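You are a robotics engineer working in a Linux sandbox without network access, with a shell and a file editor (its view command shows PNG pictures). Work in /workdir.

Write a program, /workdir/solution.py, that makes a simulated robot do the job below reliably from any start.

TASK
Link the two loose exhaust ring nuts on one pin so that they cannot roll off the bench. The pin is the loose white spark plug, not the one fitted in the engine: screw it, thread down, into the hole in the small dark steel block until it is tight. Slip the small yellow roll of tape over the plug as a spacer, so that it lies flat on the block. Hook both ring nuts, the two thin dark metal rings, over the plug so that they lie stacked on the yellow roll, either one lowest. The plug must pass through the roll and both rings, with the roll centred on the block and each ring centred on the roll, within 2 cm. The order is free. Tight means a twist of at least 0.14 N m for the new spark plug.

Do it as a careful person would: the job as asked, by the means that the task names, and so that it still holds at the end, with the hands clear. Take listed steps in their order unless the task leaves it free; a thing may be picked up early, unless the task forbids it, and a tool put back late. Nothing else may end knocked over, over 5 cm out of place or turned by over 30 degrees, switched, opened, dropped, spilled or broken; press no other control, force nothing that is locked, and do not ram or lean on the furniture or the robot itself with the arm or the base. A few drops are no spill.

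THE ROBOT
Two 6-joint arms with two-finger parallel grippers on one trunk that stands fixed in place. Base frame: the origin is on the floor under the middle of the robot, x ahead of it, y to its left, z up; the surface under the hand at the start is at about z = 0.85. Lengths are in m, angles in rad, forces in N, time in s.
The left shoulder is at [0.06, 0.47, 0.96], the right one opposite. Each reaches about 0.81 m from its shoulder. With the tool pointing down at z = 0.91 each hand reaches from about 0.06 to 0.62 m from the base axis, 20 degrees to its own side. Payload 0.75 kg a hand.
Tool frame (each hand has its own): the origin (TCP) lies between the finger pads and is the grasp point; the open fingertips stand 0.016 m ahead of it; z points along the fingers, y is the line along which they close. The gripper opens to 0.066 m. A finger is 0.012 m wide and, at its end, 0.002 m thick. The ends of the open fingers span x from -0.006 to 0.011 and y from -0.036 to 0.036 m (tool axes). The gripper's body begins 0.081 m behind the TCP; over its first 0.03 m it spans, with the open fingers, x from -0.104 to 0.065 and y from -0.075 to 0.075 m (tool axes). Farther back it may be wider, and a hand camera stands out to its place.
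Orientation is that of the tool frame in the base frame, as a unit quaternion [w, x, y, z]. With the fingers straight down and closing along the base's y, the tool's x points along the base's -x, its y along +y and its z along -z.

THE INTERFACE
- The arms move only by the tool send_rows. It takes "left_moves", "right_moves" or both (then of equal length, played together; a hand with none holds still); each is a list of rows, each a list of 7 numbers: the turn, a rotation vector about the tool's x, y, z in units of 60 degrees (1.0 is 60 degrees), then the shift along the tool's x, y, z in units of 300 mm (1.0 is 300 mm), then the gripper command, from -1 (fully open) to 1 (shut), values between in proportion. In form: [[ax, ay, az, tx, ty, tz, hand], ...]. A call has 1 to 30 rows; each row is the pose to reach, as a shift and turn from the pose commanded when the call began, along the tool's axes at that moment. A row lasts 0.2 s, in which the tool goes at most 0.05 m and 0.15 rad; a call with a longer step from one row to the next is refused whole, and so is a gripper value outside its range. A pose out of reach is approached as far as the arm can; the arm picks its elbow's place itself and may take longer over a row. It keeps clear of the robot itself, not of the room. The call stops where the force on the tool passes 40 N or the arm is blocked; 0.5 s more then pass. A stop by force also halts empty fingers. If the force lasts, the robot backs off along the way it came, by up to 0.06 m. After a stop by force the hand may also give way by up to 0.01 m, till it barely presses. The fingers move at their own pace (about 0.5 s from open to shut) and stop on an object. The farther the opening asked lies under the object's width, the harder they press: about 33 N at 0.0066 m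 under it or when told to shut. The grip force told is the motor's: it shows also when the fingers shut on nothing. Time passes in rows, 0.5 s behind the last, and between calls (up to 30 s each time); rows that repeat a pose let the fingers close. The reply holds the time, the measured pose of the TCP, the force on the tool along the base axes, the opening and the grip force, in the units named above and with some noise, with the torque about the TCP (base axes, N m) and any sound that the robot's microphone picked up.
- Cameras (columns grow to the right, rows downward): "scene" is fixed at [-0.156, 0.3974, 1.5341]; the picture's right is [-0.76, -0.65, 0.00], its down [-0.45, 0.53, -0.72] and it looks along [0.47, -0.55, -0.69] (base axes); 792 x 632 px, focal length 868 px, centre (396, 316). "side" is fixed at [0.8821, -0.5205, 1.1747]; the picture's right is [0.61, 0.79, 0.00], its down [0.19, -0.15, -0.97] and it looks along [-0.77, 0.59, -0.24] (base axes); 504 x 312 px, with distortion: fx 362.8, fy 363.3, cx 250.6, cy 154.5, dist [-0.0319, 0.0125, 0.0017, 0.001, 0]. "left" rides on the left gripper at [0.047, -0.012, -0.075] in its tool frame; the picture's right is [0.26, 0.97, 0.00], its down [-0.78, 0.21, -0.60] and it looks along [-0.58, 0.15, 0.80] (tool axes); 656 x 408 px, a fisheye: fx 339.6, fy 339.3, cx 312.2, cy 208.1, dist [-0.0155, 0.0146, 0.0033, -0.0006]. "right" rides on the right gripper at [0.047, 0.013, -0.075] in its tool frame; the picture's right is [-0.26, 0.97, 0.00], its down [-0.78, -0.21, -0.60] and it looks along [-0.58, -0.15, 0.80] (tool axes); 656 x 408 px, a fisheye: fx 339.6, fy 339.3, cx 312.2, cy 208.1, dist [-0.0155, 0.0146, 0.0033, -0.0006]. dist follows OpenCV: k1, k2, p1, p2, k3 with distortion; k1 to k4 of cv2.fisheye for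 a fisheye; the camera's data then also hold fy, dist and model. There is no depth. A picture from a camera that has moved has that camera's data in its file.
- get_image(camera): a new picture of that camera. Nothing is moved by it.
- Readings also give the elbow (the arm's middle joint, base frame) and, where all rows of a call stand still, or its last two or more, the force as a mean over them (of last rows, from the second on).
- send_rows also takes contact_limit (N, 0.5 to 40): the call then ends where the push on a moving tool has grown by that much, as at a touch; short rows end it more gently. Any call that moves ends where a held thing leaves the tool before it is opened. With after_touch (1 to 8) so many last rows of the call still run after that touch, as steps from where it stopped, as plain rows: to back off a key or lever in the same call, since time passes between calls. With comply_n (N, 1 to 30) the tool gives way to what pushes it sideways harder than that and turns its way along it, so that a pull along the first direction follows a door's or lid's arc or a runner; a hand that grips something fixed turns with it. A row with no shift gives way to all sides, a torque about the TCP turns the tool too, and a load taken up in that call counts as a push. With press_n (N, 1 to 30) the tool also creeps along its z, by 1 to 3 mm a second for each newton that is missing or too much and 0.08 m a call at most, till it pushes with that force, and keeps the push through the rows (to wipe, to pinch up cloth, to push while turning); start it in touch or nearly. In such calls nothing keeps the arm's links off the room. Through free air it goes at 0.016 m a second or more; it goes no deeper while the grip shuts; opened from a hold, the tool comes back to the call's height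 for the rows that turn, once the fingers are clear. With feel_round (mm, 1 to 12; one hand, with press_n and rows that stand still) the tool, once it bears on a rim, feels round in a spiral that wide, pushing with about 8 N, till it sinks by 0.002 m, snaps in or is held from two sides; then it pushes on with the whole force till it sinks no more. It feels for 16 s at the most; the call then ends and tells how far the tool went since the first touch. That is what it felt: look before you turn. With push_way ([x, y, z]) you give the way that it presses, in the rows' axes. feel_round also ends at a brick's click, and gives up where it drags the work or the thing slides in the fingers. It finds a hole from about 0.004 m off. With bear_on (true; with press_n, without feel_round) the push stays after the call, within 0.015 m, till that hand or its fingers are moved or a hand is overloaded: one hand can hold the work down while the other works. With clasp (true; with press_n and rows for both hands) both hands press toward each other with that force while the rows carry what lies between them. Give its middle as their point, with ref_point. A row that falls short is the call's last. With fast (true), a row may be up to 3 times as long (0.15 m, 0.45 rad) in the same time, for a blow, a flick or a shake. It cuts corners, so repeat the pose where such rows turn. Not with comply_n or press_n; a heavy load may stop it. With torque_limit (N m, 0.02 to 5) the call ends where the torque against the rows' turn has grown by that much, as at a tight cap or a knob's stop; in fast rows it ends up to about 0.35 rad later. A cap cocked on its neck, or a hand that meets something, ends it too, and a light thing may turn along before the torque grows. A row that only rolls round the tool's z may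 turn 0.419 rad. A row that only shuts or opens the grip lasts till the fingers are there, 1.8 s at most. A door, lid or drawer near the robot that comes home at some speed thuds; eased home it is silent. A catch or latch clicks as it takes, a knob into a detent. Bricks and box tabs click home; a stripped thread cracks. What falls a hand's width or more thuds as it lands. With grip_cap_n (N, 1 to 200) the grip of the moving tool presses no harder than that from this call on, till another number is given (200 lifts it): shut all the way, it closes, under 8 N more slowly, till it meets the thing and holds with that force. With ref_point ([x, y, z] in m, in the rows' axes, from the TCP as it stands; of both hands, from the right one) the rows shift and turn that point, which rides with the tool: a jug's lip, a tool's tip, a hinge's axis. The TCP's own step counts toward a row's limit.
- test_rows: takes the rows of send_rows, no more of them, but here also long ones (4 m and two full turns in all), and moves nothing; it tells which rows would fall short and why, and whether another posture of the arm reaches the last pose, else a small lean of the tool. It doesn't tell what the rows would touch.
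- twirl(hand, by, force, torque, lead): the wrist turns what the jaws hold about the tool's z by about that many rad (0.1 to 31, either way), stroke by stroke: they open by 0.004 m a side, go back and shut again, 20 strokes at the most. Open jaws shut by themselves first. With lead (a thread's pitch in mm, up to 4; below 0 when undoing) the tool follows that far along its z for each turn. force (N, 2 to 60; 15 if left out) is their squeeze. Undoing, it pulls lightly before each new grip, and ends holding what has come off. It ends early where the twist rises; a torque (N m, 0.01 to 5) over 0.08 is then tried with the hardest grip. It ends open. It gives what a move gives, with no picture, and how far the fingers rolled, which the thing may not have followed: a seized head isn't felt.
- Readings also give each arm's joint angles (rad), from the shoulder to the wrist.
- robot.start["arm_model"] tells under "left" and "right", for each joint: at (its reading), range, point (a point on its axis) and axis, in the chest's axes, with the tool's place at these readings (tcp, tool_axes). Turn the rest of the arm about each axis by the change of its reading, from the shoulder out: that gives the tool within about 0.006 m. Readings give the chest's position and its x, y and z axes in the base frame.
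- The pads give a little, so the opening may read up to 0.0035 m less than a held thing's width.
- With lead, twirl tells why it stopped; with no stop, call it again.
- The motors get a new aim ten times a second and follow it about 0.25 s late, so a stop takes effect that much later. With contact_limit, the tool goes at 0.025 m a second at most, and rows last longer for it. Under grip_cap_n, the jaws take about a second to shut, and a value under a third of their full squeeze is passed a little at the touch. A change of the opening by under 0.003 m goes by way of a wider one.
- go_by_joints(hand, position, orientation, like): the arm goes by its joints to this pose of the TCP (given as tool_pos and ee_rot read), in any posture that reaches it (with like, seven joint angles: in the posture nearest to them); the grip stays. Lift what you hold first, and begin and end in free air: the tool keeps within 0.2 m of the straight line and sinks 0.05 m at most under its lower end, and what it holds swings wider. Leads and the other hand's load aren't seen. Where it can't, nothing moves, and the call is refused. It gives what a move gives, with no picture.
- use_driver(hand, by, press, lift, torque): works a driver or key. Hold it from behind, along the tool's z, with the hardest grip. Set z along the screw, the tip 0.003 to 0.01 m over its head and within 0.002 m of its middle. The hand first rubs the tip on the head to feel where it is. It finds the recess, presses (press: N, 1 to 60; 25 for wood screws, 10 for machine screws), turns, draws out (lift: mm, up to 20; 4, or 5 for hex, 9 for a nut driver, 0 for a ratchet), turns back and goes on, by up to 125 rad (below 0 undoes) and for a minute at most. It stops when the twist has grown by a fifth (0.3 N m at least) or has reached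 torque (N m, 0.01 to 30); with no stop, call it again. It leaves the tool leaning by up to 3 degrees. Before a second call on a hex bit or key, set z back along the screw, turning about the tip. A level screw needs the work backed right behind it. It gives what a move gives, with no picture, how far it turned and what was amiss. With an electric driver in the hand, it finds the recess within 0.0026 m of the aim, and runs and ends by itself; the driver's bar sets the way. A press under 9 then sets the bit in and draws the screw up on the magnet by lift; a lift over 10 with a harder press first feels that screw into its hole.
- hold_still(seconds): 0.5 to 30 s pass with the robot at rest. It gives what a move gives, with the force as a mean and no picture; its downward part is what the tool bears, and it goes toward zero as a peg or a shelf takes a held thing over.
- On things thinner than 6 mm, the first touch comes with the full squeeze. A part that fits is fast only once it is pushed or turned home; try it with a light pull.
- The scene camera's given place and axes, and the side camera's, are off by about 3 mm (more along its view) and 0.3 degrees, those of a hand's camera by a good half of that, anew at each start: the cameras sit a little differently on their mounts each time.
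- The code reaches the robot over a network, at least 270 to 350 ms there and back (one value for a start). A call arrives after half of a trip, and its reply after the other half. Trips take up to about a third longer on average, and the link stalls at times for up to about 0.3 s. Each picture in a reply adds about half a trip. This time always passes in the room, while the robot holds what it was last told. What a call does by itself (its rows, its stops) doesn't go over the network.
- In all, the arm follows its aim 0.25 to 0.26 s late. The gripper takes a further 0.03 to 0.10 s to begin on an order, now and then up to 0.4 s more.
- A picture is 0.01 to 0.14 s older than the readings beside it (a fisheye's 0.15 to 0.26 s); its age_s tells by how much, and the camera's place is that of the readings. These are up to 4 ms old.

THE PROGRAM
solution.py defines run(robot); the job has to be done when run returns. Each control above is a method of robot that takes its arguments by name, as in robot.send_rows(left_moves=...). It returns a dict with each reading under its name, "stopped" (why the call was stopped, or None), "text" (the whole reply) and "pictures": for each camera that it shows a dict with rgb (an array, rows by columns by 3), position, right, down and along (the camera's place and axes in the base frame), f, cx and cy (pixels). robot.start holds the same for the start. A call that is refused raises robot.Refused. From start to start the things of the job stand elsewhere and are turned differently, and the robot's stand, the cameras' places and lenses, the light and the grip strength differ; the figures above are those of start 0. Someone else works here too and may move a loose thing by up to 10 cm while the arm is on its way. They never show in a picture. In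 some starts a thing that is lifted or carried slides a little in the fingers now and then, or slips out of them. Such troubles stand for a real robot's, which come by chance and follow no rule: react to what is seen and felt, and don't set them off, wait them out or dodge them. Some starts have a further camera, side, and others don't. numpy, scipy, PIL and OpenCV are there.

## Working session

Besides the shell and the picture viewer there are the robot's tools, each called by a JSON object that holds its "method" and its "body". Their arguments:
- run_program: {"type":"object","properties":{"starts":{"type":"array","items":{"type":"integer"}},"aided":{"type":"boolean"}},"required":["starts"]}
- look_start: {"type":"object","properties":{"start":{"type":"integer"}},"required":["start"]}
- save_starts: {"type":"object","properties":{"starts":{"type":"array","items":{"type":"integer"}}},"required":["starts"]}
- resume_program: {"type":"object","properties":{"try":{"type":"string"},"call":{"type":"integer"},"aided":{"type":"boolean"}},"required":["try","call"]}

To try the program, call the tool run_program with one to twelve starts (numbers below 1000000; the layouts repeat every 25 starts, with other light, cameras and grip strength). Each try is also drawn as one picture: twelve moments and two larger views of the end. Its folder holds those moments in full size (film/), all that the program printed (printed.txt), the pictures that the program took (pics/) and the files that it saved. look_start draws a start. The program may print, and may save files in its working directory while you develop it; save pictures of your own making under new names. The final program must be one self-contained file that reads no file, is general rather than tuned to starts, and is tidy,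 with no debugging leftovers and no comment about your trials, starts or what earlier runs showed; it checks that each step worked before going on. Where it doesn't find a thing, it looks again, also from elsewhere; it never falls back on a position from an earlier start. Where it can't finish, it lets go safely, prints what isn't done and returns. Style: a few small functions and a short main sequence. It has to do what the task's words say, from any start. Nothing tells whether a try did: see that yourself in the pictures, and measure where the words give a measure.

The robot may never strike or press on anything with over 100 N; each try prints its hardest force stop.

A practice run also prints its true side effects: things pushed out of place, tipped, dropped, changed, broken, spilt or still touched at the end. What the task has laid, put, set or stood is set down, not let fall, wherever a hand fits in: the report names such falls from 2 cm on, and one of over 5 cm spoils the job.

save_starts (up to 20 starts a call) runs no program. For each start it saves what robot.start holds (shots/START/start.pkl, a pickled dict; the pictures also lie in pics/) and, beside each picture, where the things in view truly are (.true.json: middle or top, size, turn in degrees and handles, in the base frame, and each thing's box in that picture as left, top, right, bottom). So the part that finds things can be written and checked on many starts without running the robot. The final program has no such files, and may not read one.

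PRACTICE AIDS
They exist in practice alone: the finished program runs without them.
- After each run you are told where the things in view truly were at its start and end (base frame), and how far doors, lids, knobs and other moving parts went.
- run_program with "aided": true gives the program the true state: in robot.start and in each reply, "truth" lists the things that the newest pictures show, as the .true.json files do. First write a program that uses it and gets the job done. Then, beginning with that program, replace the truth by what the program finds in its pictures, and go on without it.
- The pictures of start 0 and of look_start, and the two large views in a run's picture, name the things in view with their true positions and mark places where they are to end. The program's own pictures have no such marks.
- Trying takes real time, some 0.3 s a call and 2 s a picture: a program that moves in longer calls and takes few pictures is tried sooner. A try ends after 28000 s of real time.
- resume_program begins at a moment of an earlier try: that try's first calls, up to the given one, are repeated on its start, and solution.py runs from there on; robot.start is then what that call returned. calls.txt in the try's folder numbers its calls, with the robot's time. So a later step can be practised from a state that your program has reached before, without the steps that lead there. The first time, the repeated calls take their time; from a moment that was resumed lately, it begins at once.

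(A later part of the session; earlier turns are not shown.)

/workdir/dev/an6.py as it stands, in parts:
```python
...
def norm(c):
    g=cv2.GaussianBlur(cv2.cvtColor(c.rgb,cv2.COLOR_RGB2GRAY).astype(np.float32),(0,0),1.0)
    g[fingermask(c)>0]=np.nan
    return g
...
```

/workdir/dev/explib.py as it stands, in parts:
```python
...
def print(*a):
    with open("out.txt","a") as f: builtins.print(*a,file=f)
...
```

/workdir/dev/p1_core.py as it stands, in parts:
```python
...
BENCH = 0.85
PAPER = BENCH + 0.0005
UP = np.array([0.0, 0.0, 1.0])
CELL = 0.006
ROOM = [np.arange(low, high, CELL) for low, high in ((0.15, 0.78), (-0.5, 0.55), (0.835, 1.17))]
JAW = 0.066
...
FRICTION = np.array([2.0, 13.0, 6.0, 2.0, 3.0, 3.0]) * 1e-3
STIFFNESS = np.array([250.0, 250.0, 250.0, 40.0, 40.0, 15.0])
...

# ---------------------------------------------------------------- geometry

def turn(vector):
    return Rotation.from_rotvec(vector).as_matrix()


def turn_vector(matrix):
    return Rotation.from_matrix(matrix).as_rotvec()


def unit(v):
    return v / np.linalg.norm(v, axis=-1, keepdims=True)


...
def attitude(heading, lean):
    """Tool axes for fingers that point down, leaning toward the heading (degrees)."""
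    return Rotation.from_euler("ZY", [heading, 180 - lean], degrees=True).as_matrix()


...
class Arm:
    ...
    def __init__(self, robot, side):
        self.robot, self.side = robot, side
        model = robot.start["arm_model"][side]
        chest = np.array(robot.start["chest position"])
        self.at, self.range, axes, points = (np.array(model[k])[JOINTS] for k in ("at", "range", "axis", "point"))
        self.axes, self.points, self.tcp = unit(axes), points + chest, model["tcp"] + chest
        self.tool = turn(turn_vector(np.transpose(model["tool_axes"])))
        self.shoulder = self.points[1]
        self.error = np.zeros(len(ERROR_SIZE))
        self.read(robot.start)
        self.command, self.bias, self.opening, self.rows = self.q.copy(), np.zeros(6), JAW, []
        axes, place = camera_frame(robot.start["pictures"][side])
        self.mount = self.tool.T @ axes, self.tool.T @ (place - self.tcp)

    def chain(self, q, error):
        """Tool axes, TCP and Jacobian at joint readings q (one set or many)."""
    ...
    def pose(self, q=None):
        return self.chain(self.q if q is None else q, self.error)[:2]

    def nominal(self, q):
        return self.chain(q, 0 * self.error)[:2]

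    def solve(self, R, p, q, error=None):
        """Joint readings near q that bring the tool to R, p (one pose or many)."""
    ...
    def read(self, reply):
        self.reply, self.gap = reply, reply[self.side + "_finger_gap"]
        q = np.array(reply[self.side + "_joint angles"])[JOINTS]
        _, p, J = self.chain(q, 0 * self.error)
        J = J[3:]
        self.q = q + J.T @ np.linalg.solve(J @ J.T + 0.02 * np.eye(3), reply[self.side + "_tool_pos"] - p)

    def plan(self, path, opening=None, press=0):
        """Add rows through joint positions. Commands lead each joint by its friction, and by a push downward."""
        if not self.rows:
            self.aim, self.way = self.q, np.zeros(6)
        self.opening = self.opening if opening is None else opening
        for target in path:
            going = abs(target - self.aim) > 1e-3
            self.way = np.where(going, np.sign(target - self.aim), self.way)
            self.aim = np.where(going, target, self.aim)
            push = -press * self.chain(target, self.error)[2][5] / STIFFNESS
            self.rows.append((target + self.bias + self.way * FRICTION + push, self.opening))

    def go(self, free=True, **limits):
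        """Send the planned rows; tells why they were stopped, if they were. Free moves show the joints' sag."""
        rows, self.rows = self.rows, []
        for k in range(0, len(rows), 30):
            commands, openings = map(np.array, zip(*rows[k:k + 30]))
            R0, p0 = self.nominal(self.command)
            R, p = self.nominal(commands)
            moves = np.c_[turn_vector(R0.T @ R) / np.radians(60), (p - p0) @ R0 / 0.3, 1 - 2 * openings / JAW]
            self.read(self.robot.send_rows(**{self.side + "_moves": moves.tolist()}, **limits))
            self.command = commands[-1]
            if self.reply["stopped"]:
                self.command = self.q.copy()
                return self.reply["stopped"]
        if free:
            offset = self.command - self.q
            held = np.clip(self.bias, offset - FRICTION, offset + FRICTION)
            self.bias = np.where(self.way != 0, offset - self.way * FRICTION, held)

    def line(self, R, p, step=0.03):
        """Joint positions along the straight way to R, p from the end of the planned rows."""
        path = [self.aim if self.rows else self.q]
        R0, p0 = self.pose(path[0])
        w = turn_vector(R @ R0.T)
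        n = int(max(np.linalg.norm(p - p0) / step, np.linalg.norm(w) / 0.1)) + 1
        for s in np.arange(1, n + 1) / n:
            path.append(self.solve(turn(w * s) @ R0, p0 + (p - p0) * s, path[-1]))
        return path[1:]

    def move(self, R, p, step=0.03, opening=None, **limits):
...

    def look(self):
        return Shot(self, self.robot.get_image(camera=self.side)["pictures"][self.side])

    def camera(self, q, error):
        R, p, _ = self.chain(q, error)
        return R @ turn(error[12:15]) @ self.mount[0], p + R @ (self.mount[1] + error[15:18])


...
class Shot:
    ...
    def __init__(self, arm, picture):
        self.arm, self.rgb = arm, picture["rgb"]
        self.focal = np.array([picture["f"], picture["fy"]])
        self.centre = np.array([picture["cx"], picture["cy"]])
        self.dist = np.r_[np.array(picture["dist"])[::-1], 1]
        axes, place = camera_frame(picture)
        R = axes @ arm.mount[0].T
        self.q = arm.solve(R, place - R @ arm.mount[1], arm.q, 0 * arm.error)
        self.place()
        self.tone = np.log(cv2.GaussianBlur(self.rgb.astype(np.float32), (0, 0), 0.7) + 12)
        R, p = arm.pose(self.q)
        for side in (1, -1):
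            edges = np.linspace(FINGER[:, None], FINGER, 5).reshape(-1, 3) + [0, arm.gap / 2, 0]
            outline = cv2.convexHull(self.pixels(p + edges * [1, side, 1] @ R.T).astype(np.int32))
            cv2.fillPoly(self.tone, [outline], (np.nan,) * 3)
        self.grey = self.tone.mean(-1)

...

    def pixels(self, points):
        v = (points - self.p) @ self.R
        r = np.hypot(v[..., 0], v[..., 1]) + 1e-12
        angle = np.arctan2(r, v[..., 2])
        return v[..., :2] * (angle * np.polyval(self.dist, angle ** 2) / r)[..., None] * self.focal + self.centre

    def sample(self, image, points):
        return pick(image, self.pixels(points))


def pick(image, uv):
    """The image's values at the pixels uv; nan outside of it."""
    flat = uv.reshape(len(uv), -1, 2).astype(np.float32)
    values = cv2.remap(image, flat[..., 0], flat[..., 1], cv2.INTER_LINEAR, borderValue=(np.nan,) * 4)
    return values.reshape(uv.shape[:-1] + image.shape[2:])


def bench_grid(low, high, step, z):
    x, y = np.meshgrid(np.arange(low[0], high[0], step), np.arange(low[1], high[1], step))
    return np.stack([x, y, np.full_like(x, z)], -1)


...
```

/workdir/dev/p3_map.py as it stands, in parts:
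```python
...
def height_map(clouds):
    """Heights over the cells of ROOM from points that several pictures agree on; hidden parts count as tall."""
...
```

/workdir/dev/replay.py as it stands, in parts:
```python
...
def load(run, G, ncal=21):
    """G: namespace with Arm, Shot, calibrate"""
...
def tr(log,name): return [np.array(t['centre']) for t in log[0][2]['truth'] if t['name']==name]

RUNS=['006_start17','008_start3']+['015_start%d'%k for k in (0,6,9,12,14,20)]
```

View /workdir/dev/m1.png

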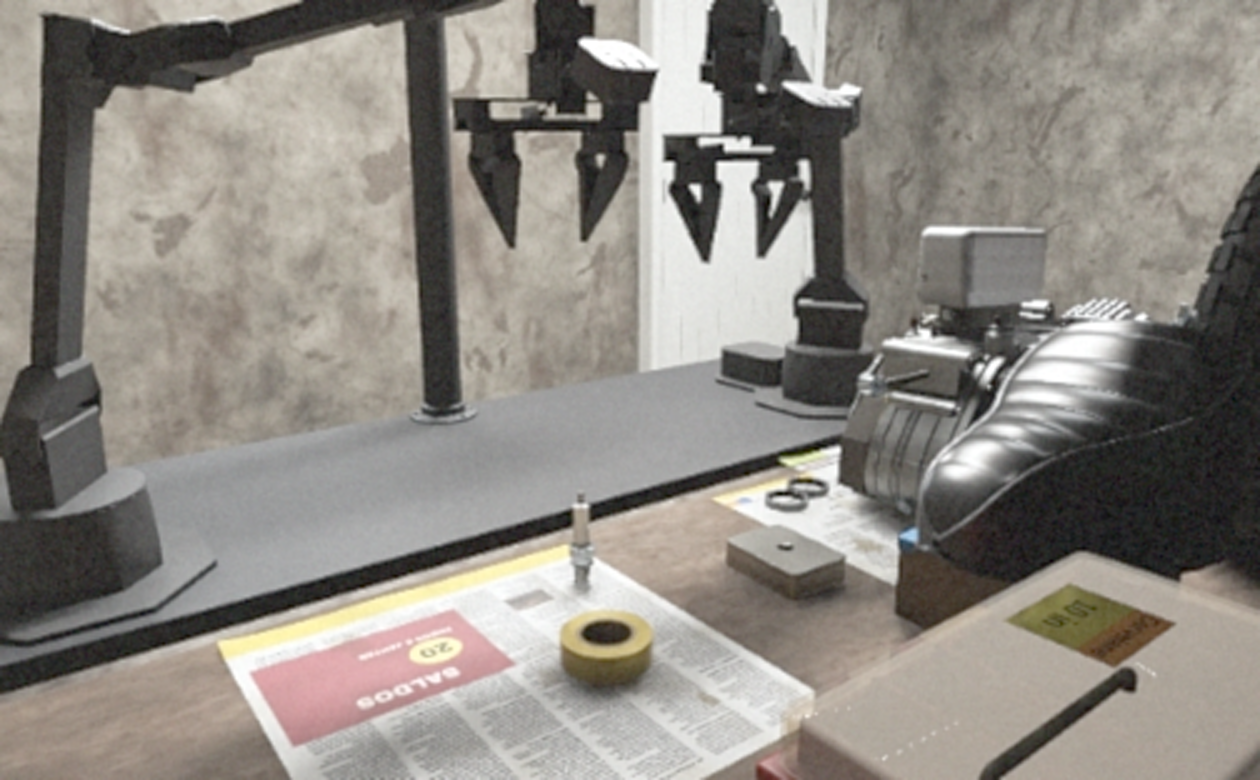

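```bash
cd /workdir/dev; cat > p2_see.py <<'EOF'


# ---------------------------------------------------------------- finding things

def arcs(radius, height, pieces, start=0, end=360, weight=1):
    """Stretches of a circle round a thing's axis (mm), counted from the side that faces the camera."""
    angle = np.radians(start + (end - start) * (np.arange(pieces * 4) + 0.5) / (pieces * 4)).reshape(-1, 4)
    return np.stack(np.broadcast_arrays(radius * np.cos(angle), radius * np.sin(angle), height, weight), -1)


def edges(corners, pieces, weight=1):
    along = (np.arange(pieces * 4) + 0.5)[:, None] / (pieces * 4)
    lines = [a + along * (b - a) for a, b in zip(np.array(corners), np.array(corners[1:]))]
    return np.pad(np.reshape(lines, (-1, 4, 3)), ((0, 0), (0, 0), (0, 1)), constant_values=weight)


def flanks(radius, low, high, pieces=1):
    """The two sides of a cylinder as the camera sees them."""
    return np.vstack([edges([(0, side * radius, low), (0, side * radius, high)], pieces) for side in (1, -1)])


class Shape:
    """Stretches along which a thing shows an edge (or none, with a negative weight), about the middle of its foot."""

    def __init__(self, name, parts, round=True):
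        stretches = np.vstack(parts)
        self.name, self.round = name, round
        self.points, self.weight = stretches[..., :3] * 1e-3, stretches[:, 0, 3]


PLUG = Shape("plug", [flanks(7, 1, 12), flanks(11, 21, 29), arcs(6.3, 33.4, 2, -80, 80), flanks(6.2, 35, 45), flanks(5.5, 49, 59),
                      arcs(5.6, 61.7, 4), arcs(2.3, 63.7, 1, -70, 70), flanks(2.9, 69, 71), arcs(2.3, 73, 3),
                      arcs(6.2, 39, 2, -50, 50, -1), arcs(5.5, 51, 2, -50, 50, -1), edges([(6, 0, 36), (5.5, 0, 58)], 2, -1)])
HOLE = Shape("block", [arcs(7.1, 22, 6), arcs(14, 22, 4, weight=-0.7), arcs(22, 22, 6, weight=-0.5)])
BLOCK = Shape("block", [arcs(7.1, 22, 8), edges([(40, 30, 22), (-40, 30, 22), (-40, -30, 22), (40, -30, 22), (40, 30, 22)], 3)], False)
TAPE = Shape("tape", [arcs(30.8, 19, 6, 90, 270), arcs(20.2, 19, 8), arcs(17.5, 19, 8), arcs(30.8, 0, 4, -80, 80),
                      arcs(25.5, 19, 6, weight=-1)])
RING = Shape("ring", [arcs(21.5, 8, 6, 90, 270), arcs(18, 8, 6, -90, 90), arcs(21.5, 0, 6, -90, 90), arcs(18, 0, 5, 110, 250)])


def match(shape, shots, R, p, reach):
    """How well the pictures show the shape at each of the poses R, p: edges within reach (m) of its outline."""
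    total, seen = np.zeros(len(p)), np.zeros(len(p))
    for shot in shots:
        shown = np.flatnonzero((abs(shot.pixels(p) - shot.centre) < shot.centre + 40).all(1))
        if len(shown) == 0:
            continue
        axes, places = np.broadcast_to(R, p.shape + (3,))[shown], p[shown]
        if shape.round:
            across = unit(np.cross(axes[..., 2], shot.p - places))
            axes = np.stack([np.cross(across, axes[..., 2]), across, axes[..., 2]], -1)
        points = shape.points.reshape(-1, 3) @ axes.swapaxes(1, 2) + places[:, None]
        uv = shot.pixels(points).reshape(len(shown), -1, 4, 2)
        normal = unit(np.gradient(uv, axis=2) + 1e-6)[..., ::-1] * [reach, -reach]
        steps = pick(shot.tone, uv + normal) - pick(shot.tone, uv - normal)
        strength = STRENGTH(steps)
        total[shown] += np.nan_to_num(strength) @ shape.weight
        seen[shown] += np.isfinite(strength) @ shape.weight.clip(0)
    return total / (seen + 0.3 * shape.weight.clip(0).sum())


def fit(shape, shots, R, p, shift, tilt=(0, 0, 0), axes=np.eye(3), about=0.0):
    """The best pose near R, p and its match. Shift and tilt say how far off it may be along and about the axes."""
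    random, mean, spread = np.random.default_rng(0), np.zeros(6), np.r_[shift, tilt]
    for reach in (4, 3, 2.5, 2, 1.5, 1.5, 1.5):
        x = mean + spread * random.standard_normal((400, 6))
        x[0] = mean
        Rs = turn(x[:, 3:] @ axes.T) @ R
        ps = p + x[:, :3] @ axes.T + about * (R[:, 2] - Rs[..., 2])
        scores = match(shape, shots, Rs, ps, reach)
        best = np.argsort(-scores)[:16]
        mean, spread = x[best[0]], 0.3 * spread + 0.7 * x[best].std(0)
    return Rs[best[0]], ps[best[0]], scores[best[0]]


def search(shape, shots, low, high, count=12):
    """The likeliest places of a thing that stands on the bench, as (axes, place, match), the best first."""
    grid = bench_grid(low, high, 0.0025, PAPER)
    scores = np.array([match(shape, shots, np.eye(3), row, 2.5) for row in grid])
    peaks = np.flatnonzero(scores == cv2.dilate(scores, np.ones((9, 9))))
    peaks = peaks[np.argsort(-scores.flat[peaks])[:count]]
    found = [fit(shape, shots, np.eye(3), p, (0.0015, 0.0015, 0)) for p in grid.reshape(-1, 3)[peaks]]
    return sorted(found, key=lambda f: -f[2])
EOF
cat > an24.py <<'EOF'
exec(open('p1_core.py').read()); exec(open('p2_see.py').read())
from replay import *
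import time,warnings; warnings.simplefilter('ignore')
def s0(d): s=np.linalg.norm(d.mean(2),axis=-1); return s/(s+0.4)
def s1(d): s=np.linalg.norm(d.mean(2),axis=-1); return s/(s+0.25+1.5*np.sqrt(d.var(2).sum(-1)))
def s2(d): s=np.linalg.norm(d.mean(2),axis=-1); return s/(s+0.1+3*np.sqrt(d.var(2).sum(-1)))
def s3(d): s=(d.mean(2)**2).sum(-1); return s/(s+0.04+3*d.var(2).sum(-1))
D=[load(run,globals()) for run in RUNS[2:]]
for name in sys.argv[1:]:
  STRENGTH=globals()[name]
  for n,sh,idx in (('new spark plug',PLUG,(21,22)),('insulating tape',TAPE,(23,24)),('spark plug stand',HOLE,(25,26)),('exhaust ring nut',RING,(28,31))):
    T,F=[],[]
    for log,arms,shots in D:
        for k,i in enumerate(idx):
            s=shots[i]; C=[np.array(t['centre']) for t in s.truth if t['name']==n] or tr(log,n)
            R,p=s.arm.pose(s.q); c=min(C,key=lambda c:np.linalg.norm(c-p-0.08*R[:,2])); c=np.r_[c[:2],PAPER]
            T.append(fit(sh,[s],np.eye(3),c,(0.004,0.004,0))[2])
            f=search(sh,[s],c[:2]-0.1,c[:2]+0.1,6)
            F.append(max([sc for R,p,sc in f if min(np.linalg.norm(p[:2]-c[:2]) for c in C)>0.03]+[0]))
    print(name,sh.name,'true',np.round(np.sort(T)[[0,1,2,6,-1]],2),'false',np.round(np.sort(F)[[6,-3,-2,-1]],2))
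EOF
export OMP_NUM_THREADS=1; python3 an24.py s0 s1 > o1.txt & python3 an24.py s2 s3 > o2.txt; wait; cat o1.txt o2.txt
```

```text
s0 plug true [0.35 0.36 0.36 0.38 0.41] false [0.29 0.31 0.32 0.32]
s0 tape true [0.4  0.41 0.41 0.42 0.49] false [0.23 0.25 0.26 0.27]
s0 block true [0.52 0.53 0.53 0.56 0.59] false [0.33 0.39 0.42 0.44]
s0 ring true [0.48 0.49 0.51 0.54 0.56] false [0.35 0.39 0.41 0.42]
s1 plug true [0.23 0.29 0.29 0.3  0.34] false [0.23 0.24 0.26 0.27]
s1 tape true [0.39 0.4  0.41 0.42 0.49] false [0.19 0.19 0.19 0.22]
s1 block true [0.5  0.5  0.52 0.53 0.56] false [0.28 0.32 0.32 0.35]
s1 ring true [0.41 0.45 0.45 0.47 0.49] false [0.28 0.3  0.31 0.34]
s2 plug true [0.22 0.23 0.25 0.25 0.29] false [0.23 0.29 0.29 0.3 ]
s2 tape true [0.39 0.42 0.43 0.44 0.52] false [0.19 0.22 0.23 0.23]
s2 block true [0.46 0.47 0.47 0.49 0.53] false [0.29 0.32 0.32 0.34]
s2 ring true [0.37 0.42 0.43 0.43 0.46] false [0.25 0.27 0.27 0.3 ]
s3 plug true [0.27 0.34 0.35 0.36 0.44] false [0.27 0.31 0.33 0.33]
s3 tape true [0.51 0.53 0.54 0.54 0.65] false [0.19 0.21 0.22 0.25]
s3 block true [0.69 0.7  0.7  0.71 0.73] false [0.42 0.45 0.47 0.47]
s3 ring true [0.5  0.53 0.55 0.57 0.59] false [0.3  0.35 0.35 0.36]
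```

```bash
cd /workdir/dev; cat > an25.py <<'EOF'
exec(open('p1_core.py').read()); exec(open('p2_see.py').read())
from replay import *
import time,warnings; warnings.simplefilter('ignore')
def STRENGTH(d): s=(d.mean(2)**2).sum(-1); return s/(s+0.04+3*d.var(2).sum(-1))
pts=np.array([(7,0,8),(9.5,0,18),(10.5,0,25),(9,0,29),(0,9,29),(0,-9,29),(0,7.5,31),(0,-7.5,31),(7.5,0,31),(6.2,0,38),(5.5,0,52),(5.5,0,58),(4,0,62.5),(2.3,0,66),(3,0,70),(0,0,73)])*1e-3
print(pts.T*1e3)
for run in RUNS[1:]:
    log,arms,shots=load(run,globals())
    c=np.r_[tr(log,'new spark plug')[0][:2],PAPER]
    R,p,sc=fit(PLUG,shots[10:21],np.eye(3),c,(0.003,0.003,0.000))
    for s in [shots[17]]+shots[21:23]:
        across=unit(np.cross(UP,s.p-p)); A=np.stack([np.cross(across,UP),across,UP],-1)
        v=s.sample(s.tone,(pts@A.T+p)[None])[0]; print(run[-7:],np.round(v.mean(1)-v[9:12].mean(),1),np.round(v[9:12].mean(),1),round(sc,2))
EOF
python3 an25.py
```

```text
[[ 7.   9.5 10.5  9.   0.   0.   0.   0.   7.5  6.2  5.5  5.5  4.   2.3  3.   0. ]
 [ 0.   0.   0.   0.   9.  -9.   7.5 -7.5  0.   0.   0.   0.   0.   0.   0.   0. ]
 [ 8.  18.  25.  29.  29.  29.  31.  31.  31.  38.  52.  58.  62.5 66.  70.  73. ]]
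_start3 [-0.4 -0.2 -0.2 -0.5 -1.6 -0.3 -1.4 -0.6 -0.7 -0.  -0.   0.   0.1 -0.5 -0.5 -0.9] 5.3 0.56
_start3 [-0.1 -0.1 -0.  -0.5 -1.3 -0.7 -1.4 -0.8 -0.8 -0.  -0.   0.   0.1 -0.7 -0.5 -1.6] 5.3 0.56
_start3 [-0.7  0.   0.1 -0.8 -1.3 -1.7 -1.  -1.1 -0.6 -0.   0.   0.   0.1 -1.  -0.4 -2. ] 5.2 0.56
_start0 [-0.5  0.3  0.4  0.1 -0.6  0.4 -0.7  0.3 -0.3 -0.1  0.   0.1  0.7 -0.1 -0.2 -0. ] 4.7 0.45
_start0 [-0.1 -0.1 -0.2 -0.4 -1.5 -0.2 -1.4 -0.6 -0.8  0.  -0.   0.   0.  -0.7 -0.6 -1.4] 5.2 0.45
_start0 [-0.6  0.  -0.  -0.6 -1.1 -0.6 -1.  -0.4 -0.8  0.  -0.  -0.   0.5 -0.7 -0.3 -0.9] 5.0 0.45
_start6 [nan nan nan nan nan nan nan nan nan nan nan nan nan nan nan nan] nan 0.45
_start6 [-0.1 -0.1 -0.1 -0.4 -1.4 -0.2 -1.5 -0.7 -0.8  0.  -0.  -0.  -0.  -0.9 -0.7 -1.2] 5.4 0.45
_start6 [-0.8  0.1 -0.2 -0.6 -1.5 -0.6 -1.2 -0.4 -0.7  0.1 -0.  -0.   0.5 -0.8 -0.3 -0.9] 5.1 0.45
_start9 [-0.9  0.3  0.4 -0.  -0.4  0.2 -0.7  0.1 -0.5 -0.2  0.1  0.1  0.7 -0.3 -0.1 -0.1] 4.7 0.43
_start9 [ 0.1  0.1 -0.2 -0.3 -1.7 -0.  -1.4 -0.5 -0.7  0.  -0.   0.   0.1 -0.7 -0.5 -1.3] 5.1 0.43
_start9 [-0.7  0.2  0.1 -0.5 -1.5 -0.5 -1.2 -0.4 -0.8  0.  -0.  -0.   0.5 -0.9 -0.1 -0.9] 5.0 0.43
start12 [-0.5  0.3  0.5  0.  -0.6  0.3 -0.5  0.1 -0.4 -0.1  0.1  0.1  0.7 -0.2 -0.2 -0.1] 4.7 0.44
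start12 [-0.2 -0.1 -0.3 -0.3 -1.7 -0.  -1.5 -0.6 -0.8  0.  -0.  -0.   0.1 -0.8 -0.6 -1.4] 5.2 0.44
start12 [-0.5  0.  -0.2 -0.5 -1.5 -0.5 -1.2 -0.7 -0.7  0.  -0.  -0.   0.3 -0.9 -0.4 -1. ] 5.2 0.44
start14 [-1.   0.1  0.3 -0.1  0.3  0.3 -0.3  0.3 -0.2 -0.1  0.   0.   0.4 -0.1 -0.2 -0.2] 4.7 0.42
start14 [ 0.1  0.2  0.  -0.4 -1.6 -0.2 -1.5 -0.3 -0.8 -0.  -0.   0.1  0.1 -0.4 -0.3 -1.1] 5.1 0.42
start14 [-0.7  0.2  0.1 -0.5 -1.3 -0.5 -1.1 -0.1 -0.7  0.  -0.   0.   0.5 -0.7 -0.2 -0.7] 5.0 0.42
start20 [-1.   0.1  0.4 -0.1 -0.6 -0.  -0.9  0.1 -0.3 -0.1  0.1  0.   0.7 -0.1 -0.1 -0.3] 4.9 0.43
start20 [-0.1 -0.1 -0.3 -0.3 -1.5 -0.3 -1.3 -0.6 -0.7  0.   0.  -0.1 -0.1 -0.7 -0.5 -1.4] 5.2 0.43
start20 [-0.8  0.3 -0.  -0.4 -0.9 -0.5 -1.1 -0.2 -0.6  0.1 -0.1 -0.   0.5 -0.6 -0.4 -0.8] 5.0 0.43
```

```bash
cd /workdir/dev; python3 - <<'EOF'
s=open('p2_see.py').read()
a=s.index('class Shape'); b=s.index('def fit(')
s=s[:a]+'''class Shape:
    """How a thing looks, about the middle of its foot: its outline, its plain faces and its dark parts."""

    def __init__(self, outline, plain=(), dark=(), round=True):
        self.points = np.vstack([*outline, *plain, *dark]) * 1e-3
        kinds = np.repeat([0, 1, 2], [sum(map(len, part)) for part in (outline, plain, dark)])
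        self.outline, self.plain, self.dark, self.round = kinds == 0, kinds == 1, kinds == 2, round


PLUG = Shape([flanks(7, 1, 12), flanks(11, 21, 29), arcs(6.3, 33.4, 2, -80, 80), flanks(6.2, 35, 45), flanks(5.5, 49, 59),
              arcs(5.6, 61.7, 4), arcs(2.3, 63.7, 1, -70, 70), flanks(2.9, 69, 71), arcs(2.3, 73, 3)],
             [arcs(6.2, 39, 2, -50, 50), arcs(5.5, 51, 2, -50, 50), edges([(6, 0, 36), (5.5, 0, 58)], 2)],
             [arcs(7.7, 31, 2, -80, 80), arcs(1, 73, 1)])
HOLE = Shape([arcs(7.1, 22, 8)], [arcs(14, 22, 4), arcs(22, 22, 6)], [arcs(3.5, 22, 2)])
BLOCK = Shape([edges([(40, 30, 22), (-40, 30, 22), (-40, -30, 22), (40, -30, 22), (40, 30, 22)], 4)], round=False)
TAPE = Shape([arcs(30.8, 19, 6, 90, 270), arcs(20.2, 19, 8), arcs(17.5, 19, 8), arcs(30.8, 0, 4, -80, 80)], [arcs(25.5, 19, 6)])
RING = Shape([arcs(21.5, 8, 6, 90, 270), arcs(18, 8, 6, -90, 90), arcs(21.5, 0, 6, -90, 90), arcs(18, 0, 5, 110, 250)])


def match(shape, shots, R, p, reach):
    """How well (up to 1) the pictures show the shape at each of the poses R, p, give or take reach pixels."""
    total, seen, count = np.zeros(len(p)), np.zeros(len(p)), shape.outline.sum()
    for shot in shots:
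        shown = np.flatnonzero((abs(shot.pixels(p) - shot.centre) < shot.centre + 40).all(1))
        if len(shown) == 0:
            continue
        axes, places = np.broadcast_to(R, p.shape + (3,))[shown], p[shown]
        if shape.round:
            across = unit(np.cross(axes[..., 2], shot.p - places))
            axes = np.stack([np.cross(across, axes[..., 2]), across, axes[..., 2]], -1)
        uv = shot.pixels(shape.points.reshape(-1, 3) @ axes.swapaxes(1, 2) + places[:, None]).reshape(len(shown), -1, 4, 2)
        normal = unit(np.gradient(uv, axis=2) + 1e-6)[..., ::-1] * [reach, -reach]
        steps = pick(shot.tone, uv + normal) - pick(shot.tone, uv - normal)
        step = (steps.mean(2) ** 2).sum(-1)
        edge = step / (step + 0.04 + 3 * steps.var(2).sum(-1))
        total[shown] += np.nansum(edge[:, shape.outline], 1) - np.nansum(edge[:, shape.plain], 1)
        seen[shown] += np.isfinite(edge[:, shape.outline]).sum(1)
        if shape.dark.any():
            contrast = pick(shot.grey, uv[:, shape.plain]).mean((1, 2)) - pick(shot.grey, uv[:, shape.dark]).mean((1, 2))
            total[shown] += 0.4 * count * np.nan_to_num(contrast / 0.7).clip(-1, 1)
            seen[shown] += 0.4 * count * np.isfinite(contrast)
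    return total / (seen + 0.3 * count)


'''+s[b:]
s=s.replace('''def arcs(radius, height, pieces, start=0, end=360, weight=1):''','''def arcs(radius, height, pieces, start=0, end=360):''').replace("np.sin(angle), height, weight), -1)","np.sin(angle), height), -1)")
s=s.replace("def edges(corners, pieces, weight=1):","def edges(corners, pieces):").replace("    return np.pad(np.reshape(lines, (-1, 4, 3)), ((0, 0), (0, 0), (0, 1)), constant_values=weight)","    return np.reshape(lines, (-1, 4, 3))")
open('p2_see.py','w').write(s)
s=open('an24.py').read()
s=s.replace("for name in sys.argv[1:]:\n  STRENGTH=globals()[name]","for name in ['']:").replace("sh.name","n")
open('an24.py','w').write(s)
s=open('an15.py').read().replace("sh.name","n[-5:]"); open('an15.py','w').write(s)
EOF
export OMP_NUM_THREADS=1; python3 an24.py > o1.txt & python3 an15.py 015_start0 015_start9 015_start14 > o2.txt; wait; cat o1.txt o2.txt
```

```text
 new spark plug true [0.49 0.5  0.5  0.52 0.57] false [0.33 0.37 0.4  0.42]
 insulating tape true [0.51 0.53 0.54 0.54 0.65] false [0.19 0.21 0.22 0.25]
 spark plug stand true [0.69 0.78 0.78 0.78 0.79] false [0.48 0.5  0.56 0.61]
 exhaust ring nut true [0.5  0.53 0.55 0.57 0.59] false [0.3  0.35 0.35 0.36]
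015_start0
    plug 35.2 0.56* 0.38(0.40,0.33) 0.36(0.40,0.30) 0.36(0.56,0.03) 0.35(0.56,0.00) 0.34(0.32,0.27)
   stand 26.5 0.81* 0.53(0.30,0.34) 0.48(0.32,0.25) 0.48(0.31,0.27) 0.46(0.35,0.24) 0.42(0.28,0.34)
    tape 41.9 0.72* 0.32(0.63,-0.10) 0.31(0.69,-0.31) 0.30(0.70,-0.40) 0.30(0.70,-0.35) 0.30(0.70,-0.32)
   g nut 30.1 0.82* 0.80* 0.47(0.66,-0.10) 0.43(0.67,-0.13) 0.42(0.73,-0.34) 0.41(0.45,-0.21)
015_start9
    plug 38.1 0.56* 0.37(0.53,0.19) 0.36(0.31,0.32) 0.35(0.39,0.36) 0.34(0.33,0.31) 0.34(0.57,0.07)
   stand 27.2 0.88* 0.51(0.34,0.30) 0.48(0.31,0.32) 0.46(0.32,0.29) 0.40(0.32,0.18) 0.39(0.34,-0.10)
    tape 41.1 0.80* 0.34(0.70,-0.39) 0.31(0.62,-0.04) 0.30(0.69,-0.35) 0.29(0.70,-0.30) 0.29(0.72,-0.36)
   g nut 30.5 0.84* 0.66* 0.50(0.65,-0.04) 0.46(0.73,-0.40) 0.43(0.73,-0.30) 0.43(0.50,-0.03)
015_start14
    plug 39.8 0.57* 0.36(0.53,0.25) 0.36(0.33,0.34) 0.35(0.58,0.12) 0.34(0.54,0.28) 0.33(0.51,0.27)
   stand 26.9 0.87* 0.58(0.35,0.35) 0.48(0.32,0.34) 0.41(0.35,-0.04) 0.41(0.34,-0.12) 0.39(0.36,-0.12)
    tape 41.0 0.66* 0.31(0.71,-0.34) 0.31(0.71,-0.24) 0.30(0.71,-0.37) 0.29(0.71,-0.29) 0.28(0.72,-0.40)
   g nut 28.3 0.82* 0.80* 0.51(0.66,0.02) 0.48(0.32,0.35) 0.44(0.37,-0.18) 0.41(0.73,-0.20)
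```

```bash
cd /workdir/dev; wc -l p1_core.py p2_see.py p3_map.py; sed -n '/^def fit/,$p' p2_see.py; sed -n '/^def height_map/,$p' p3_map.py
```

```text
  273 p1_core.py
   87 p2_see.py
   41 p3_map.py
  401 total
def fit(shape, shots, R, p, shift, tilt=(0, 0, 0), axes=np.eye(3), about=0.0):
    """The best pose near R, p and its match. Shift and tilt say how far off it may be along and about the axes."""
    random, mean, spread = np.random.default_rng(0), np.zeros(6), np.r_[shift, tilt]
    for reach in (4, 3, 2.5, 2, 1.5, 1.5, 1.5):
        x = mean + spread * random.standard_normal((400, 6))
        x[0] = mean
        Rs = turn(x[:, 3:] @ axes.T) @ R
        ps = p + x[:, :3] @ axes.T + about * (R[:, 2] - Rs[..., 2])
        scores = match(shape, shots, Rs, ps, reach)
        best = np.argsort(-scores)[:16]
        mean, spread = x[best[0]], 0.3 * spread + 0.7 * x[best].std(0)
    return Rs[best[0]], ps[best[0]], scores[best[0]]


def search(shape, shots, low, high, count=12):
    """The likeliest places of a thing that stands on the bench, as (axes, place, match), the best first."""
    grid = bench_grid(low, high, 0.0025, PAPER)
    scores = np.array([match(shape, shots, np.eye(3), row, 2.5) for row in grid])
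    peaks = np.flatnonzero(scores == cv2.dilate(scores, np.ones((9, 9))))
    peaks = peaks[np.argsort(-scores.flat[peaks])[:count]]
    found = [fit(shape, shots, np.eye(3), p, (0.0015, 0.0015, 0)) for p in grid.reshape(-1, 3)[peaks]]
    return sorted(found, key=lambda f: -f[2])
def height_map(clouds):
    """Heights over the cells of ROOM from points that several pictures agree on; hidden parts count as tall."""
    seen = [np.histogramdd(points, ROOM)[0] > 0 for points in clouds]
    agreed = np.any(seen, 0) & (sum(ndimage.binary_dilation(cells) for cells in seen) > 1)
    pieces = ndimage.label(agreed, np.ones((3, 3, 3)))[0]
    solid = agreed & (np.bincount(pieces.ravel())[pieces] > 40)
    heights = (solid * (ROOM[2][1:] - CELL / 2)).max(-1)
    away, nearest = ndimage.distance_transform_edt(heights == 0, CELL, return_indices=True)
    heights = heights[tuple(nearest)]
    return np.where(heights > BENCH + 0.04, np.minimum(heights + 2 * away, ROOM[2][-8]), heights)
```

```bash
cd /workdir/runs; cut -c1-260 014_start3/out.txt | tail -38; ls 014_start3; cat 014_start3/printed.txt | tail -5
```

```text
('p', 22) t 450.0 lag6 24 tau6 -0.382 0.0192 [ 0.3254 -0.1319  0.8932] [-0.8, -0.2, 12.2]  [('spa', [0.327, -0.135, 0.861], 24.0), ('new', [0.327, -0.135, 0.894], -115.0)]
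('p', 22) t 451.9 lag6 23 tau6 -0.341 0.0192 [ 0.3254 -0.1319  0.8931] [2.0, 2.4, 15.9]  [('spa', [0.327, -0.135, 0.861], 19.0), ('new', [0.327, -0.135, 0.894], -120.0)]
('p', 34) t 453.7 lag6 28 tau6 -0.421 0.0194 [ 0.3254 -0.1322  0.8924] [0.2, -0.6, 23.7]  [('spa', [0.327, -0.135, 0.861], 16.0), ('new', [0.327, -0.135, 0.894], -122.0)]
('p', 34) t 455.5 lag6 29 tau6 -0.371 0.0199 [ 0.3249 -0.1325  0.8918] [1.9, 2.2, 24.5]  [('spa', [0.327, -0.135, 0.861], 14.0), ('new', [0.327, -0.135, 0.894], -125.0)]
('p', 34) t 457.3 lag6 29 tau6 -0.498 0.0202 [ 0.3247 -0.1326  0.8914] [7.1, 10.4, 23.2]  [('spa', [0.327, -0.136, 0.861], 11.0), ('new', [0.327, -0.136, 0.894], -128.0)]
('p', 34) t 459.1 lag6 36 tau6 -0.497 0.0204 [ 0.3243 -0.1327  0.8909] [4.4, 6.5, 22.5]  [('spa', [0.327, -0.136, 0.861], 9.0), ('new', [0.327, -0.136, 0.894], -130.0)]
_force: [4.4, 6.5, 22.5]
right_wrist_torque: [-0.36, 0.1, 0.5]
right_finger_gap: 0.0204
right_grasp_force: 26.8
right_joint angles: [0.895, 0.349, 0.0, 1.67, 0.007, 1.129, 2.361]
right_elbow: [0.159, -0.3461, 1.222]
right joints allow a turn about the tool's z of: [0.524, -5.411]
chest position: [-0.0001, 0.0001, 0.9601]
chest axes: [[1.0, 0.0, 0.0002], [0.0, 1.0, -0.0001], [-0.0002, 0.0001, 1.0]]
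Traceback (most recent call last):
  File "solution.py", line 335, in run
    try: _run(r)
         ~~~~^^^
  File "solution.py", line 318, in run
    stroke(0,1,22); A.plan([q0+e6*a for a in np.linspace(0,1,11)[1:]],press=22); A.go(free=False,torque_limit=lim); log(('lim',lim,A.q[5]-q0[5]))
    ~~~~~~^^^^^^^^
  File "solution.py", line 308, in stroke
    A.plan([q0],0); A.plan([q0]+[q0+e6*a for a in np.linspace(0,S,n+1)[1:]],press=press); return A.go(free=False,**k)
                                                                                                 ~~~~^^^^^^^^^^^^^^^^
  File "solution.py", line 118, in go
    self.read(self.robot.send_rows(**{self.side + "_moves": moves.tolist()}, **limits))
              ~~~~~~~~~~~~~~~~~~~~^^^^^^^^^^^^^^^^^^^^^^^^^^^^^^^^^^^^^^^^^^^^^^^^^^^^
  File "solution.py", line 329, in f
    o=getattr(s._r,n)(**k); s.log.append((n,k,o)); return o
Refused: row 4 steps farther than a row can; nothing moved

real time 154.19259190559387
calls.txt
film
film.png
log.pkl
out.txt
pics
printed.txt
solution.py
           ~~~~~~~~~~~~^^
Refused: row 4 steps farther than a row can; nothing moved
```

```bash
cd /workdir/dev; python3 - <<'EOF'
s=open('p1_core.py').read()
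a=s.index('    def plan(self'); b=s.index('    def look(self')
s=s[:a]+'''    def plan(self, path, opening=None, press=0):
        """Add rows through joint positions. Commands lead each joint by its friction, and by a push downward."""
        if not self.rows:
            self.aim, self.way = self.q, np.zeros(6)
        self.opening = self.opening if opening is None else opening
        for target in path:
            going = abs(target - self.aim) > 1e-3
            self.way = np.where(going, np.sign(target - self.aim), self.way)
            self.aim = np.where(going, target, self.aim)
            push = -press * self.chain(target, self.error)[2][5] / STIFFNESS
            ends = np.array([self.rows[-1][0] if self.rows else self.command, target + self.bias + self.way * FRICTION + push])
            R, p = self.nominal(ends)
            longest_turn = 0.4 if np.allclose(ends[0, :5], ends[1, :5], atol=1e-6) else 0.135
            steps = max(np.linalg.norm(p[1] - p[0]) / 0.04, np.linalg.norm(turn_vector(R[0].T @ R[1])) / longest_turn)
            self.rows += [(command, self.opening) for command in np.linspace(*ends, int(steps) + 2)[1:]]

    def go(self, free=True):
        """Send the planned rows. Moves in free air show how far the joints sag."""
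        rows, self.rows = self.rows, []
        for k in range(0, len(rows), 30):
            commands, openings = map(np.array, zip(*rows[k:k + 30]))
            R0, p0 = self.nominal(self.command)
            R, p = self.nominal(commands)
            moves = np.c_[turn_vector(R0.T @ R) / np.radians(60), (p - p0) @ R0 / 0.3, 1 - 2 * openings / JAW]
            self.read(self.robot.send_rows(**{self.side + "_moves": moves.tolist()}))
            self.command = self.q.copy() if self.reply["stopped"] else commands[-1]
            if self.reply["stopped"]:
                raise Setback(self.reply["stopped"])
        if free:
            offset = self.command - self.q
            held = np.clip(self.bias, offset - FRICTION, offset + FRICTION)
            self.bias = np.where(self.way != 0, offset - self.way * FRICTION, held)

    def line(self, R, p, step=0.02):
        """Joint positions along the straight way to R, p from the end of the planned rows, with a rest at its end."""
        q = self.aim if self.rows else self.q
        R0, p0 = self.pose(q)
        w = turn_vector(R @ R0.T)
        share = np.linspace(0, 1, int(max(np.linalg.norm(p - p0) / step, np.linalg.norm(w) / 0.1)) + 2)[1:, None]
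        path = self.solve(turn(w * share) @ R0, p0 + (p - p0) * share, q)
        return [*path, path[-1]]

    def move(self, R, p, step=0.02):
        self.plan(self.line(R, p, step))
        self.go()

    def settle(self, R, p, within=0.001, step=0.02):
        """Move to R, p and correct what friction leaves."""
        for _ in range(6):
            self.move(R, p, step)
            R1, p1 = self.pose()
            miss = max(np.linalg.norm(p1 - p), np.linalg.norm(turn_vector(R1 @ R.T)) / 12)
            if miss < within:
                break
        if miss > within + 0.003:
            raise Setback("the hand is held up")

    def grip(self, opening):
        self.plan([self.q])
        self.plan([self.q], opening)
        self.go(free=False)

'''+s[b:]
s=s.replace('''# ---------------------------------------------------------------- geometry
''','''class Setback(Exception):
    """A step did not go as planned and has to be begun anew."""


# ---------------------------------------------------------------- geometry
''')
s=s.replace('''    return Rotation.from_euler("ZY", [heading, 180 - lean], degrees=True).as_matrix()''','''    return Rotation.from_euler("ZY", np.stack(np.broadcast_arrays(heading, 180 - lean), -1), degrees=True).as_matrix()''')
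s=s.replace('''        self.command, self.bias, self.opening, self.rows = self.q.copy(), np.zeros(6), JAW, []
''','''        self.command, self.bias, self.opening, self.rows, self.held = self.q.copy(), np.zeros(6), JAW, [], None
''')
open('p1_core.py','w').write(s)

s=open('p2_see.py').read()
a=s.index('def search(')
s=s[:a]+'''def search(shape, shots, tiles, taken=()):
    """The likeliest pose, and its match, of a thing that stands on one of the tiles and not at a place that is taken."""
    cells, found = bench_grid((-TILE / 2,) * 2, (TILE / 2,) * 2, 0.003, BENCH).reshape(-1, 3), []
    for middle in tiles:
        places = cells + [*middle[:2], 0]
        showing = [s for s in shots if np.isfinite(s.sample(s.grey, places)).mean() > 0.4]
        scores = match(shape, sorted(showing, key=lambda s: np.linalg.norm(s.p - places[0]))[:5], np.eye(3), places, 3)
        for place in taken:
            scores[np.linalg.norm((places - place)[:, :2], axis=1) < 0.025] = -1
        found.append((scores.max(), places[scores.argmax()]))
    likeliest = sorted(found, key=lambda f: -f[0])[:8]
    return max((fit(shape, shots, np.eye(3), p, (0.0015, 0.0015, 0)) for _, p in likeliest), key=lambda f: f[2])
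'''
open('p2_see.py','w').write(s)
s=open('p1_core.py').read().replace("CELL = 0.006\n","CELL, TILE = 0.006, 0.06\n"); open('p1_core.py','w').write(s)
EOF
cat > an26.py <<'EOF'
for f in('p1_core.py','p2_see.py','p3_map.py'): exec(open(f).read())
from replay import *
import time,warnings; warnings.simplefilter('ignore')
for run in sys.argv[1:] or RUNS:
    log,arms,shots=load(run,globals()); H=height_map(pickle.load(open(f'pts_{run}.pkl','rb'))[0])
    low=ndimage.maximum_filter(abs(H-BENCH-0.008)<0.02,10)
    tiles=[(ROOM[0][i],ROOM[1][j]) for i,j in np.argwhere(low) if i%10==5 and j%10==5]
    r=f'{run} {len(tiles)} '; t=time.time(); taken=[]
    for n,sh in (('new spark plug',PLUG),('spark plug stand',HOLE),('insulating tape',TAPE),('exhaust ring nut',RING),('exhaust ring nut',RING)):
        R,p,s=search(sh,shots[:21],tiles,taken); T=tr(log,n); taken.append(p)
        r+=' %.2f%s'%(s,'*' if min(np.linalg.norm(p[:2]-c[:2]) for c in T)<0.012 else '(%.2f,%.2f)'%tuple(p[:2]))
    print(r,round(time.time()-t))
EOF
export OMP_NUM_THREADS=1; python3 an26.py 015_start0 015_start9 015_start14 006_start17 & python3 an26.py 015_start6 015_start12 015_start20 008_start3; wait
```

```text
015_start0 134  0.55* 0.82* 0.72* 0.83* 0.80* 70
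015_start9 137  0.55* 0.88* 0.80* 0.84* 0.50(0.65,-0.04) 66
015_start14 141  0.57* 0.87* 0.66* 0.83* 0.80* 62
006_start17 135  0.43(0.51,0.46) 0.91* 0.74* 0.81* 0.65* 61
015_start6 134  0.57* 0.89* 0.73* 0.76* 0.49(0.69,-0.09) 70
015_start12 139  0.56* 0.91* 0.73* 0.85* 0.76* 68
015_start20 139  0.57* 0.84* 0.75* 0.86* 0.82* 66
008_start3 132  0.65* 0.89* 0.72* 0.86* 0.70* 60
```

```bash
cd /workdir/dev; python3 - <<'EOF'
s=open('p1_core.py').read()
a=s.index('    def pixels(self'); b=s.index('    def sample(self')
s=s[:a]+'''    def pixels(self, points):
        x, y, z = (self.R.T @ (points - self.p).reshape(-1, 3).T).astype(np.float32)
        r = np.sqrt(x * x + y * y) + 1e-9
        angle = np.arctan2(r, z)
        scale = angle * np.polyval(self.dist, angle * angle) / r
        return np.stack([v * scale * f + c for v, f, c in zip((x, y), self.focal, self.centre)], -1).reshape(*points.shape[:-1], 2)

'''+s[b:]
s=s.replace('''        self.focal = np.array([picture["f"], picture["fy"]])
        self.centre = np.array([picture["cx"], picture["cy"]])
        self.dist = np.r_[np.array(picture["dist"])[::-1], 1]
''','''        self.focal = np.float32([picture["f"], picture["fy"]])
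        self.centre = np.float32([picture["cx"], picture["cy"]])
        self.dist = np.float32([*picture["dist"][::-1], 1])
''')
open('p1_core.py','w').write(s)
s=open('p2_see.py').read()
a=s.index('        uv = shot.pixels(shape'); b=s.index('    return total / (seen')
s=s[:a]+'''        uv = shot.pixels(shape.points.reshape(-1, 3) @ axes.swapaxes(1, 2) + places[:, None])
        uv = np.ascontiguousarray(uv.reshape(len(shown), -1, 4, 2).transpose(2, 1, 0, 3))
        along = np.gradient(uv.view(np.complex64), axis=0) + np.float32(1e-6)
        normal = (along * (1j * reach / abs(along))).view(np.float32)
        steps = pick(shot.tone, uv + normal) - pick(shot.tone, uv - normal)
        step, noise = (v @ np.ones(3, np.float32) for v in (steps.mean(0) ** 2, steps.var(0)))
        edge = step / (step + 0.04 + 3 * noise)
        total[shown] += np.nansum(edge[shape.outline], 0) - np.nansum(edge[shape.plain], 0)
        seen[shown] += np.isfinite(edge[shape.outline]).sum(0)
        if shape.dark.any():
            plain, dark = (pick(shot.grey, uv[:, part]).mean((0, 1)) for part in (shape.plain, shape.dark))
            total[shown] += 0.4 * count * np.nan_to_num((plain - dark) / 0.7).clip(-1, 1)
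            seen[shown] += 0.4 * count * np.isfinite(plain - dark)
'''+s[b:]
open('p2_see.py','w').write(s)
s=open('p1_core.py').read()
a=s.index('    flat = uv.reshape(len(uv)'); b=s.index('    return values.reshape(')
s=s[:a]+'''    values = cv2.remap(image, uv.reshape(-1, *uv.shape[-2:]), None, cv2.INTER_LINEAR, borderValue=(np.nan,) * 4)
'''+s[b:]
open('p1_core.py','w').write(s)
EOF
cat > an27.py <<'EOF'
for f in('p1_core.py','p2_see.py','p3_map.py'): exec(open(f).read())
from replay import *
import time,warnings; warnings.simplefilter('ignore')
for run,n,sh in (('006_start17','new spark plug',PLUG),('015_start9','exhaust ring nut',RING),('015_start6','exhaust ring nut',RING)):
    log,arms,shots=load(run,globals()); shots=shots[:21]
    for c in tr(log,n):
        R,p,s=fit(sh,shots,np.eye(3),np.r_[c[:2],BENCH],(0.003,0.003,0))
        off=np.array([[0,0,0],[.001,0,0],[0,.001,0],[.0015,.0015,0],[-.0015,.0015,0]])
        print(run,p,s,[np.round(match(sh,shots,np.eye(3),p+off,r),2) for r in(2,3,4)])
        near=sorted(shots,key=lambda s:np.linalg.norm(s.p-p)); print('  ',np.round([match(sh,[s],np.eye(3),p[None],3)[0] for s in near],2))
    t=time.time(); match(sh,shots[:1]*20,np.eye(3),np.tile(shots[0].p*[1,1,0]+[0.1,0,0.85],(400,1)),3); print((time.time()-t)/8000*1e6,'us')
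EOF
OMP_NUM_THREADS=1 python3 an27.py
```

```text
006_start17 [ 0.3397 -0.1507  0.85  ] 0.5467236192749911 [array([0.55, 0.53, 0.51, 0.39, 0.42]), array([0.54, 0.51, 0.52, 0.41, 0.45]), array([0.53, 0.5 , 0.52, 0.44, 0.45])]
   [0.34 0.   0.46 0.39 0.22 0.6  0.58 0.   0.58 0.34 0.13 0.   0.   0.22 0.44 0.5  0.27 0.45 0.23 0.15 0.  ]
6.257891654968262 us
015_start9 [0.2825 0.1049 0.85  ] 0.6724825704502141 [array([0.7 , 0.68, 0.69, 0.64, 0.66]), array([0.71, 0.71, 0.69, 0.67, 0.67]), array([0.7 , 0.7 , 0.67, 0.68, 0.66])]
   [0.   0.   0.5  0.49 0.41 0.46 0.55 0.58 0.5  0.53 0.65 0.   0.62 0.59 0.   0.55 0.   0.62 0.65 0.42 0.58]
015_start9 [0.3126 0.1905 0.85  ] 0.8399161990694569 [array([0.85, 0.84, 0.84, 0.8 , 0.78]), array([0.86, 0.85, 0.84, 0.81, 0.8 ]), array([0.82, 0.82, 0.81, 0.79, 0.77])]
   [0.   0.66 0.   0.65 0.69 0.68 0.66 0.68 0.61 0.66 0.69 0.58 0.   0.68 0.68 0.   0.   0.64 0.67 0.06 0.  ]
4.463374614715576 us
015_start6 [0.3278 0.0555 0.85  ] 0.7095041718619541 [array([0.71, 0.69, 0.69, 0.64, 0.62]), array([0.69, 0.7 , 0.67, 0.66, 0.68]), array([0.68, 0.68, 0.66, 0.65, 0.67])]
   [0.33 0.47 0.43 0.43 0.43 0.57 0.43 0.55 0.56 0.   0.24 0.61 0.59 0.   0.58 0.   0.57 0.54 0.62 0.6  0.37]
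015_start6 [0.326  0.1192 0.85  ] 0.760644910919775 [array([0.76, 0.75, 0.75, 0.71, 0.66]), array([0.75, 0.76, 0.73, 0.73, 0.71]), array([0.73, 0.73, 0.71, 0.71, 0.68])]
   [0.   0.6  0.57 0.56 0.58 0.58 0.6  0.62 0.59 0.48 0.21 0.   0.37 0.65 0.62 0.   0.   0.62 0.65 0.   0.  ]
4.442304372787476 us
```

```bash
cd /workdir/dev; python3 - <<'EOF'
s=open('p2_see.py').read()
a=s.index('def search(')
s=s[:a]+'''def search(shape, shots, tiles, taken=()):
    """The likeliest pose, and its match, of a thing that stands on one of the tiles and not at a place that is taken."""
    cells, found = bench_grid((-TILE / 2,) * 2, (TILE / 2,) * 2, 0.0025, BENCH).reshape(-1, 3), []
    for middle in tiles:
        places = cells + [*middle[:2], 0]
        scores = match(shape, shots, np.eye(3), places, 3)
        for place in taken:
            scores[np.linalg.norm((places - place)[:, :2], axis=1) < 0.025] = -1
        found.append((scores.max(), places[scores.argmax()]))
    likeliest = sorted(found, key=lambda f: -f[0])[:5]
    return max((fit(shape, shots, np.eye(3), p, (0.001, 0.001, 0)) for _, p in likeliest), key=lambda f: f[2])
'''
s=s.replace("shown = np.flatnonzero((abs(shot.pixels(p) - shot.centre) < shot.centre + 40).all(1))","shown = np.flatnonzero((abs(shot.pixels(p) - shot.centre) < shot.centre + 40).all(1) & (np.linalg.norm(p - shot.p, axis=1) < 0.45))")
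open('p2_see.py','w').write(s)
s=open('an26.py').read()
s=s.replace("if i%10==5 and j%10==5]","if i%10==5 and j%10==5 and ROOM[1][j]<0.4]")
open('an26.py','w').write(s)
EOF
export OMP_NUM_THREADS=1; python3 an26.py 015_start0 015_start9 015_start14 006_start17 & python3 an26.py 015_start6 015_start12 015_start20 008_start3; wait
```

```text
015_start6 122  0.57* 0.89* 0.71* 0.75* 0.70* 19
015_start12 124  0.55* 0.91* 0.75* 0.84* 0.75* 20
015_start20 125  0.57* 0.84* 0.74* 0.86* 0.84* 19
008_start3 112  0.66* 0.89* 0.70* 0.86* 0.69* 18
015_start0 120  0.55* 0.82* 0.72* 0.82* 0.82* 20
015_start9 124  0.55* 0.87* 0.80* 0.84* 0.64* 20
015_start14 129  0.57* 0.86* 0.66* 0.83* 0.83* 19
006_start17 119  0.55* 0.91* 0.74* 0.80* 0.65* 19
```

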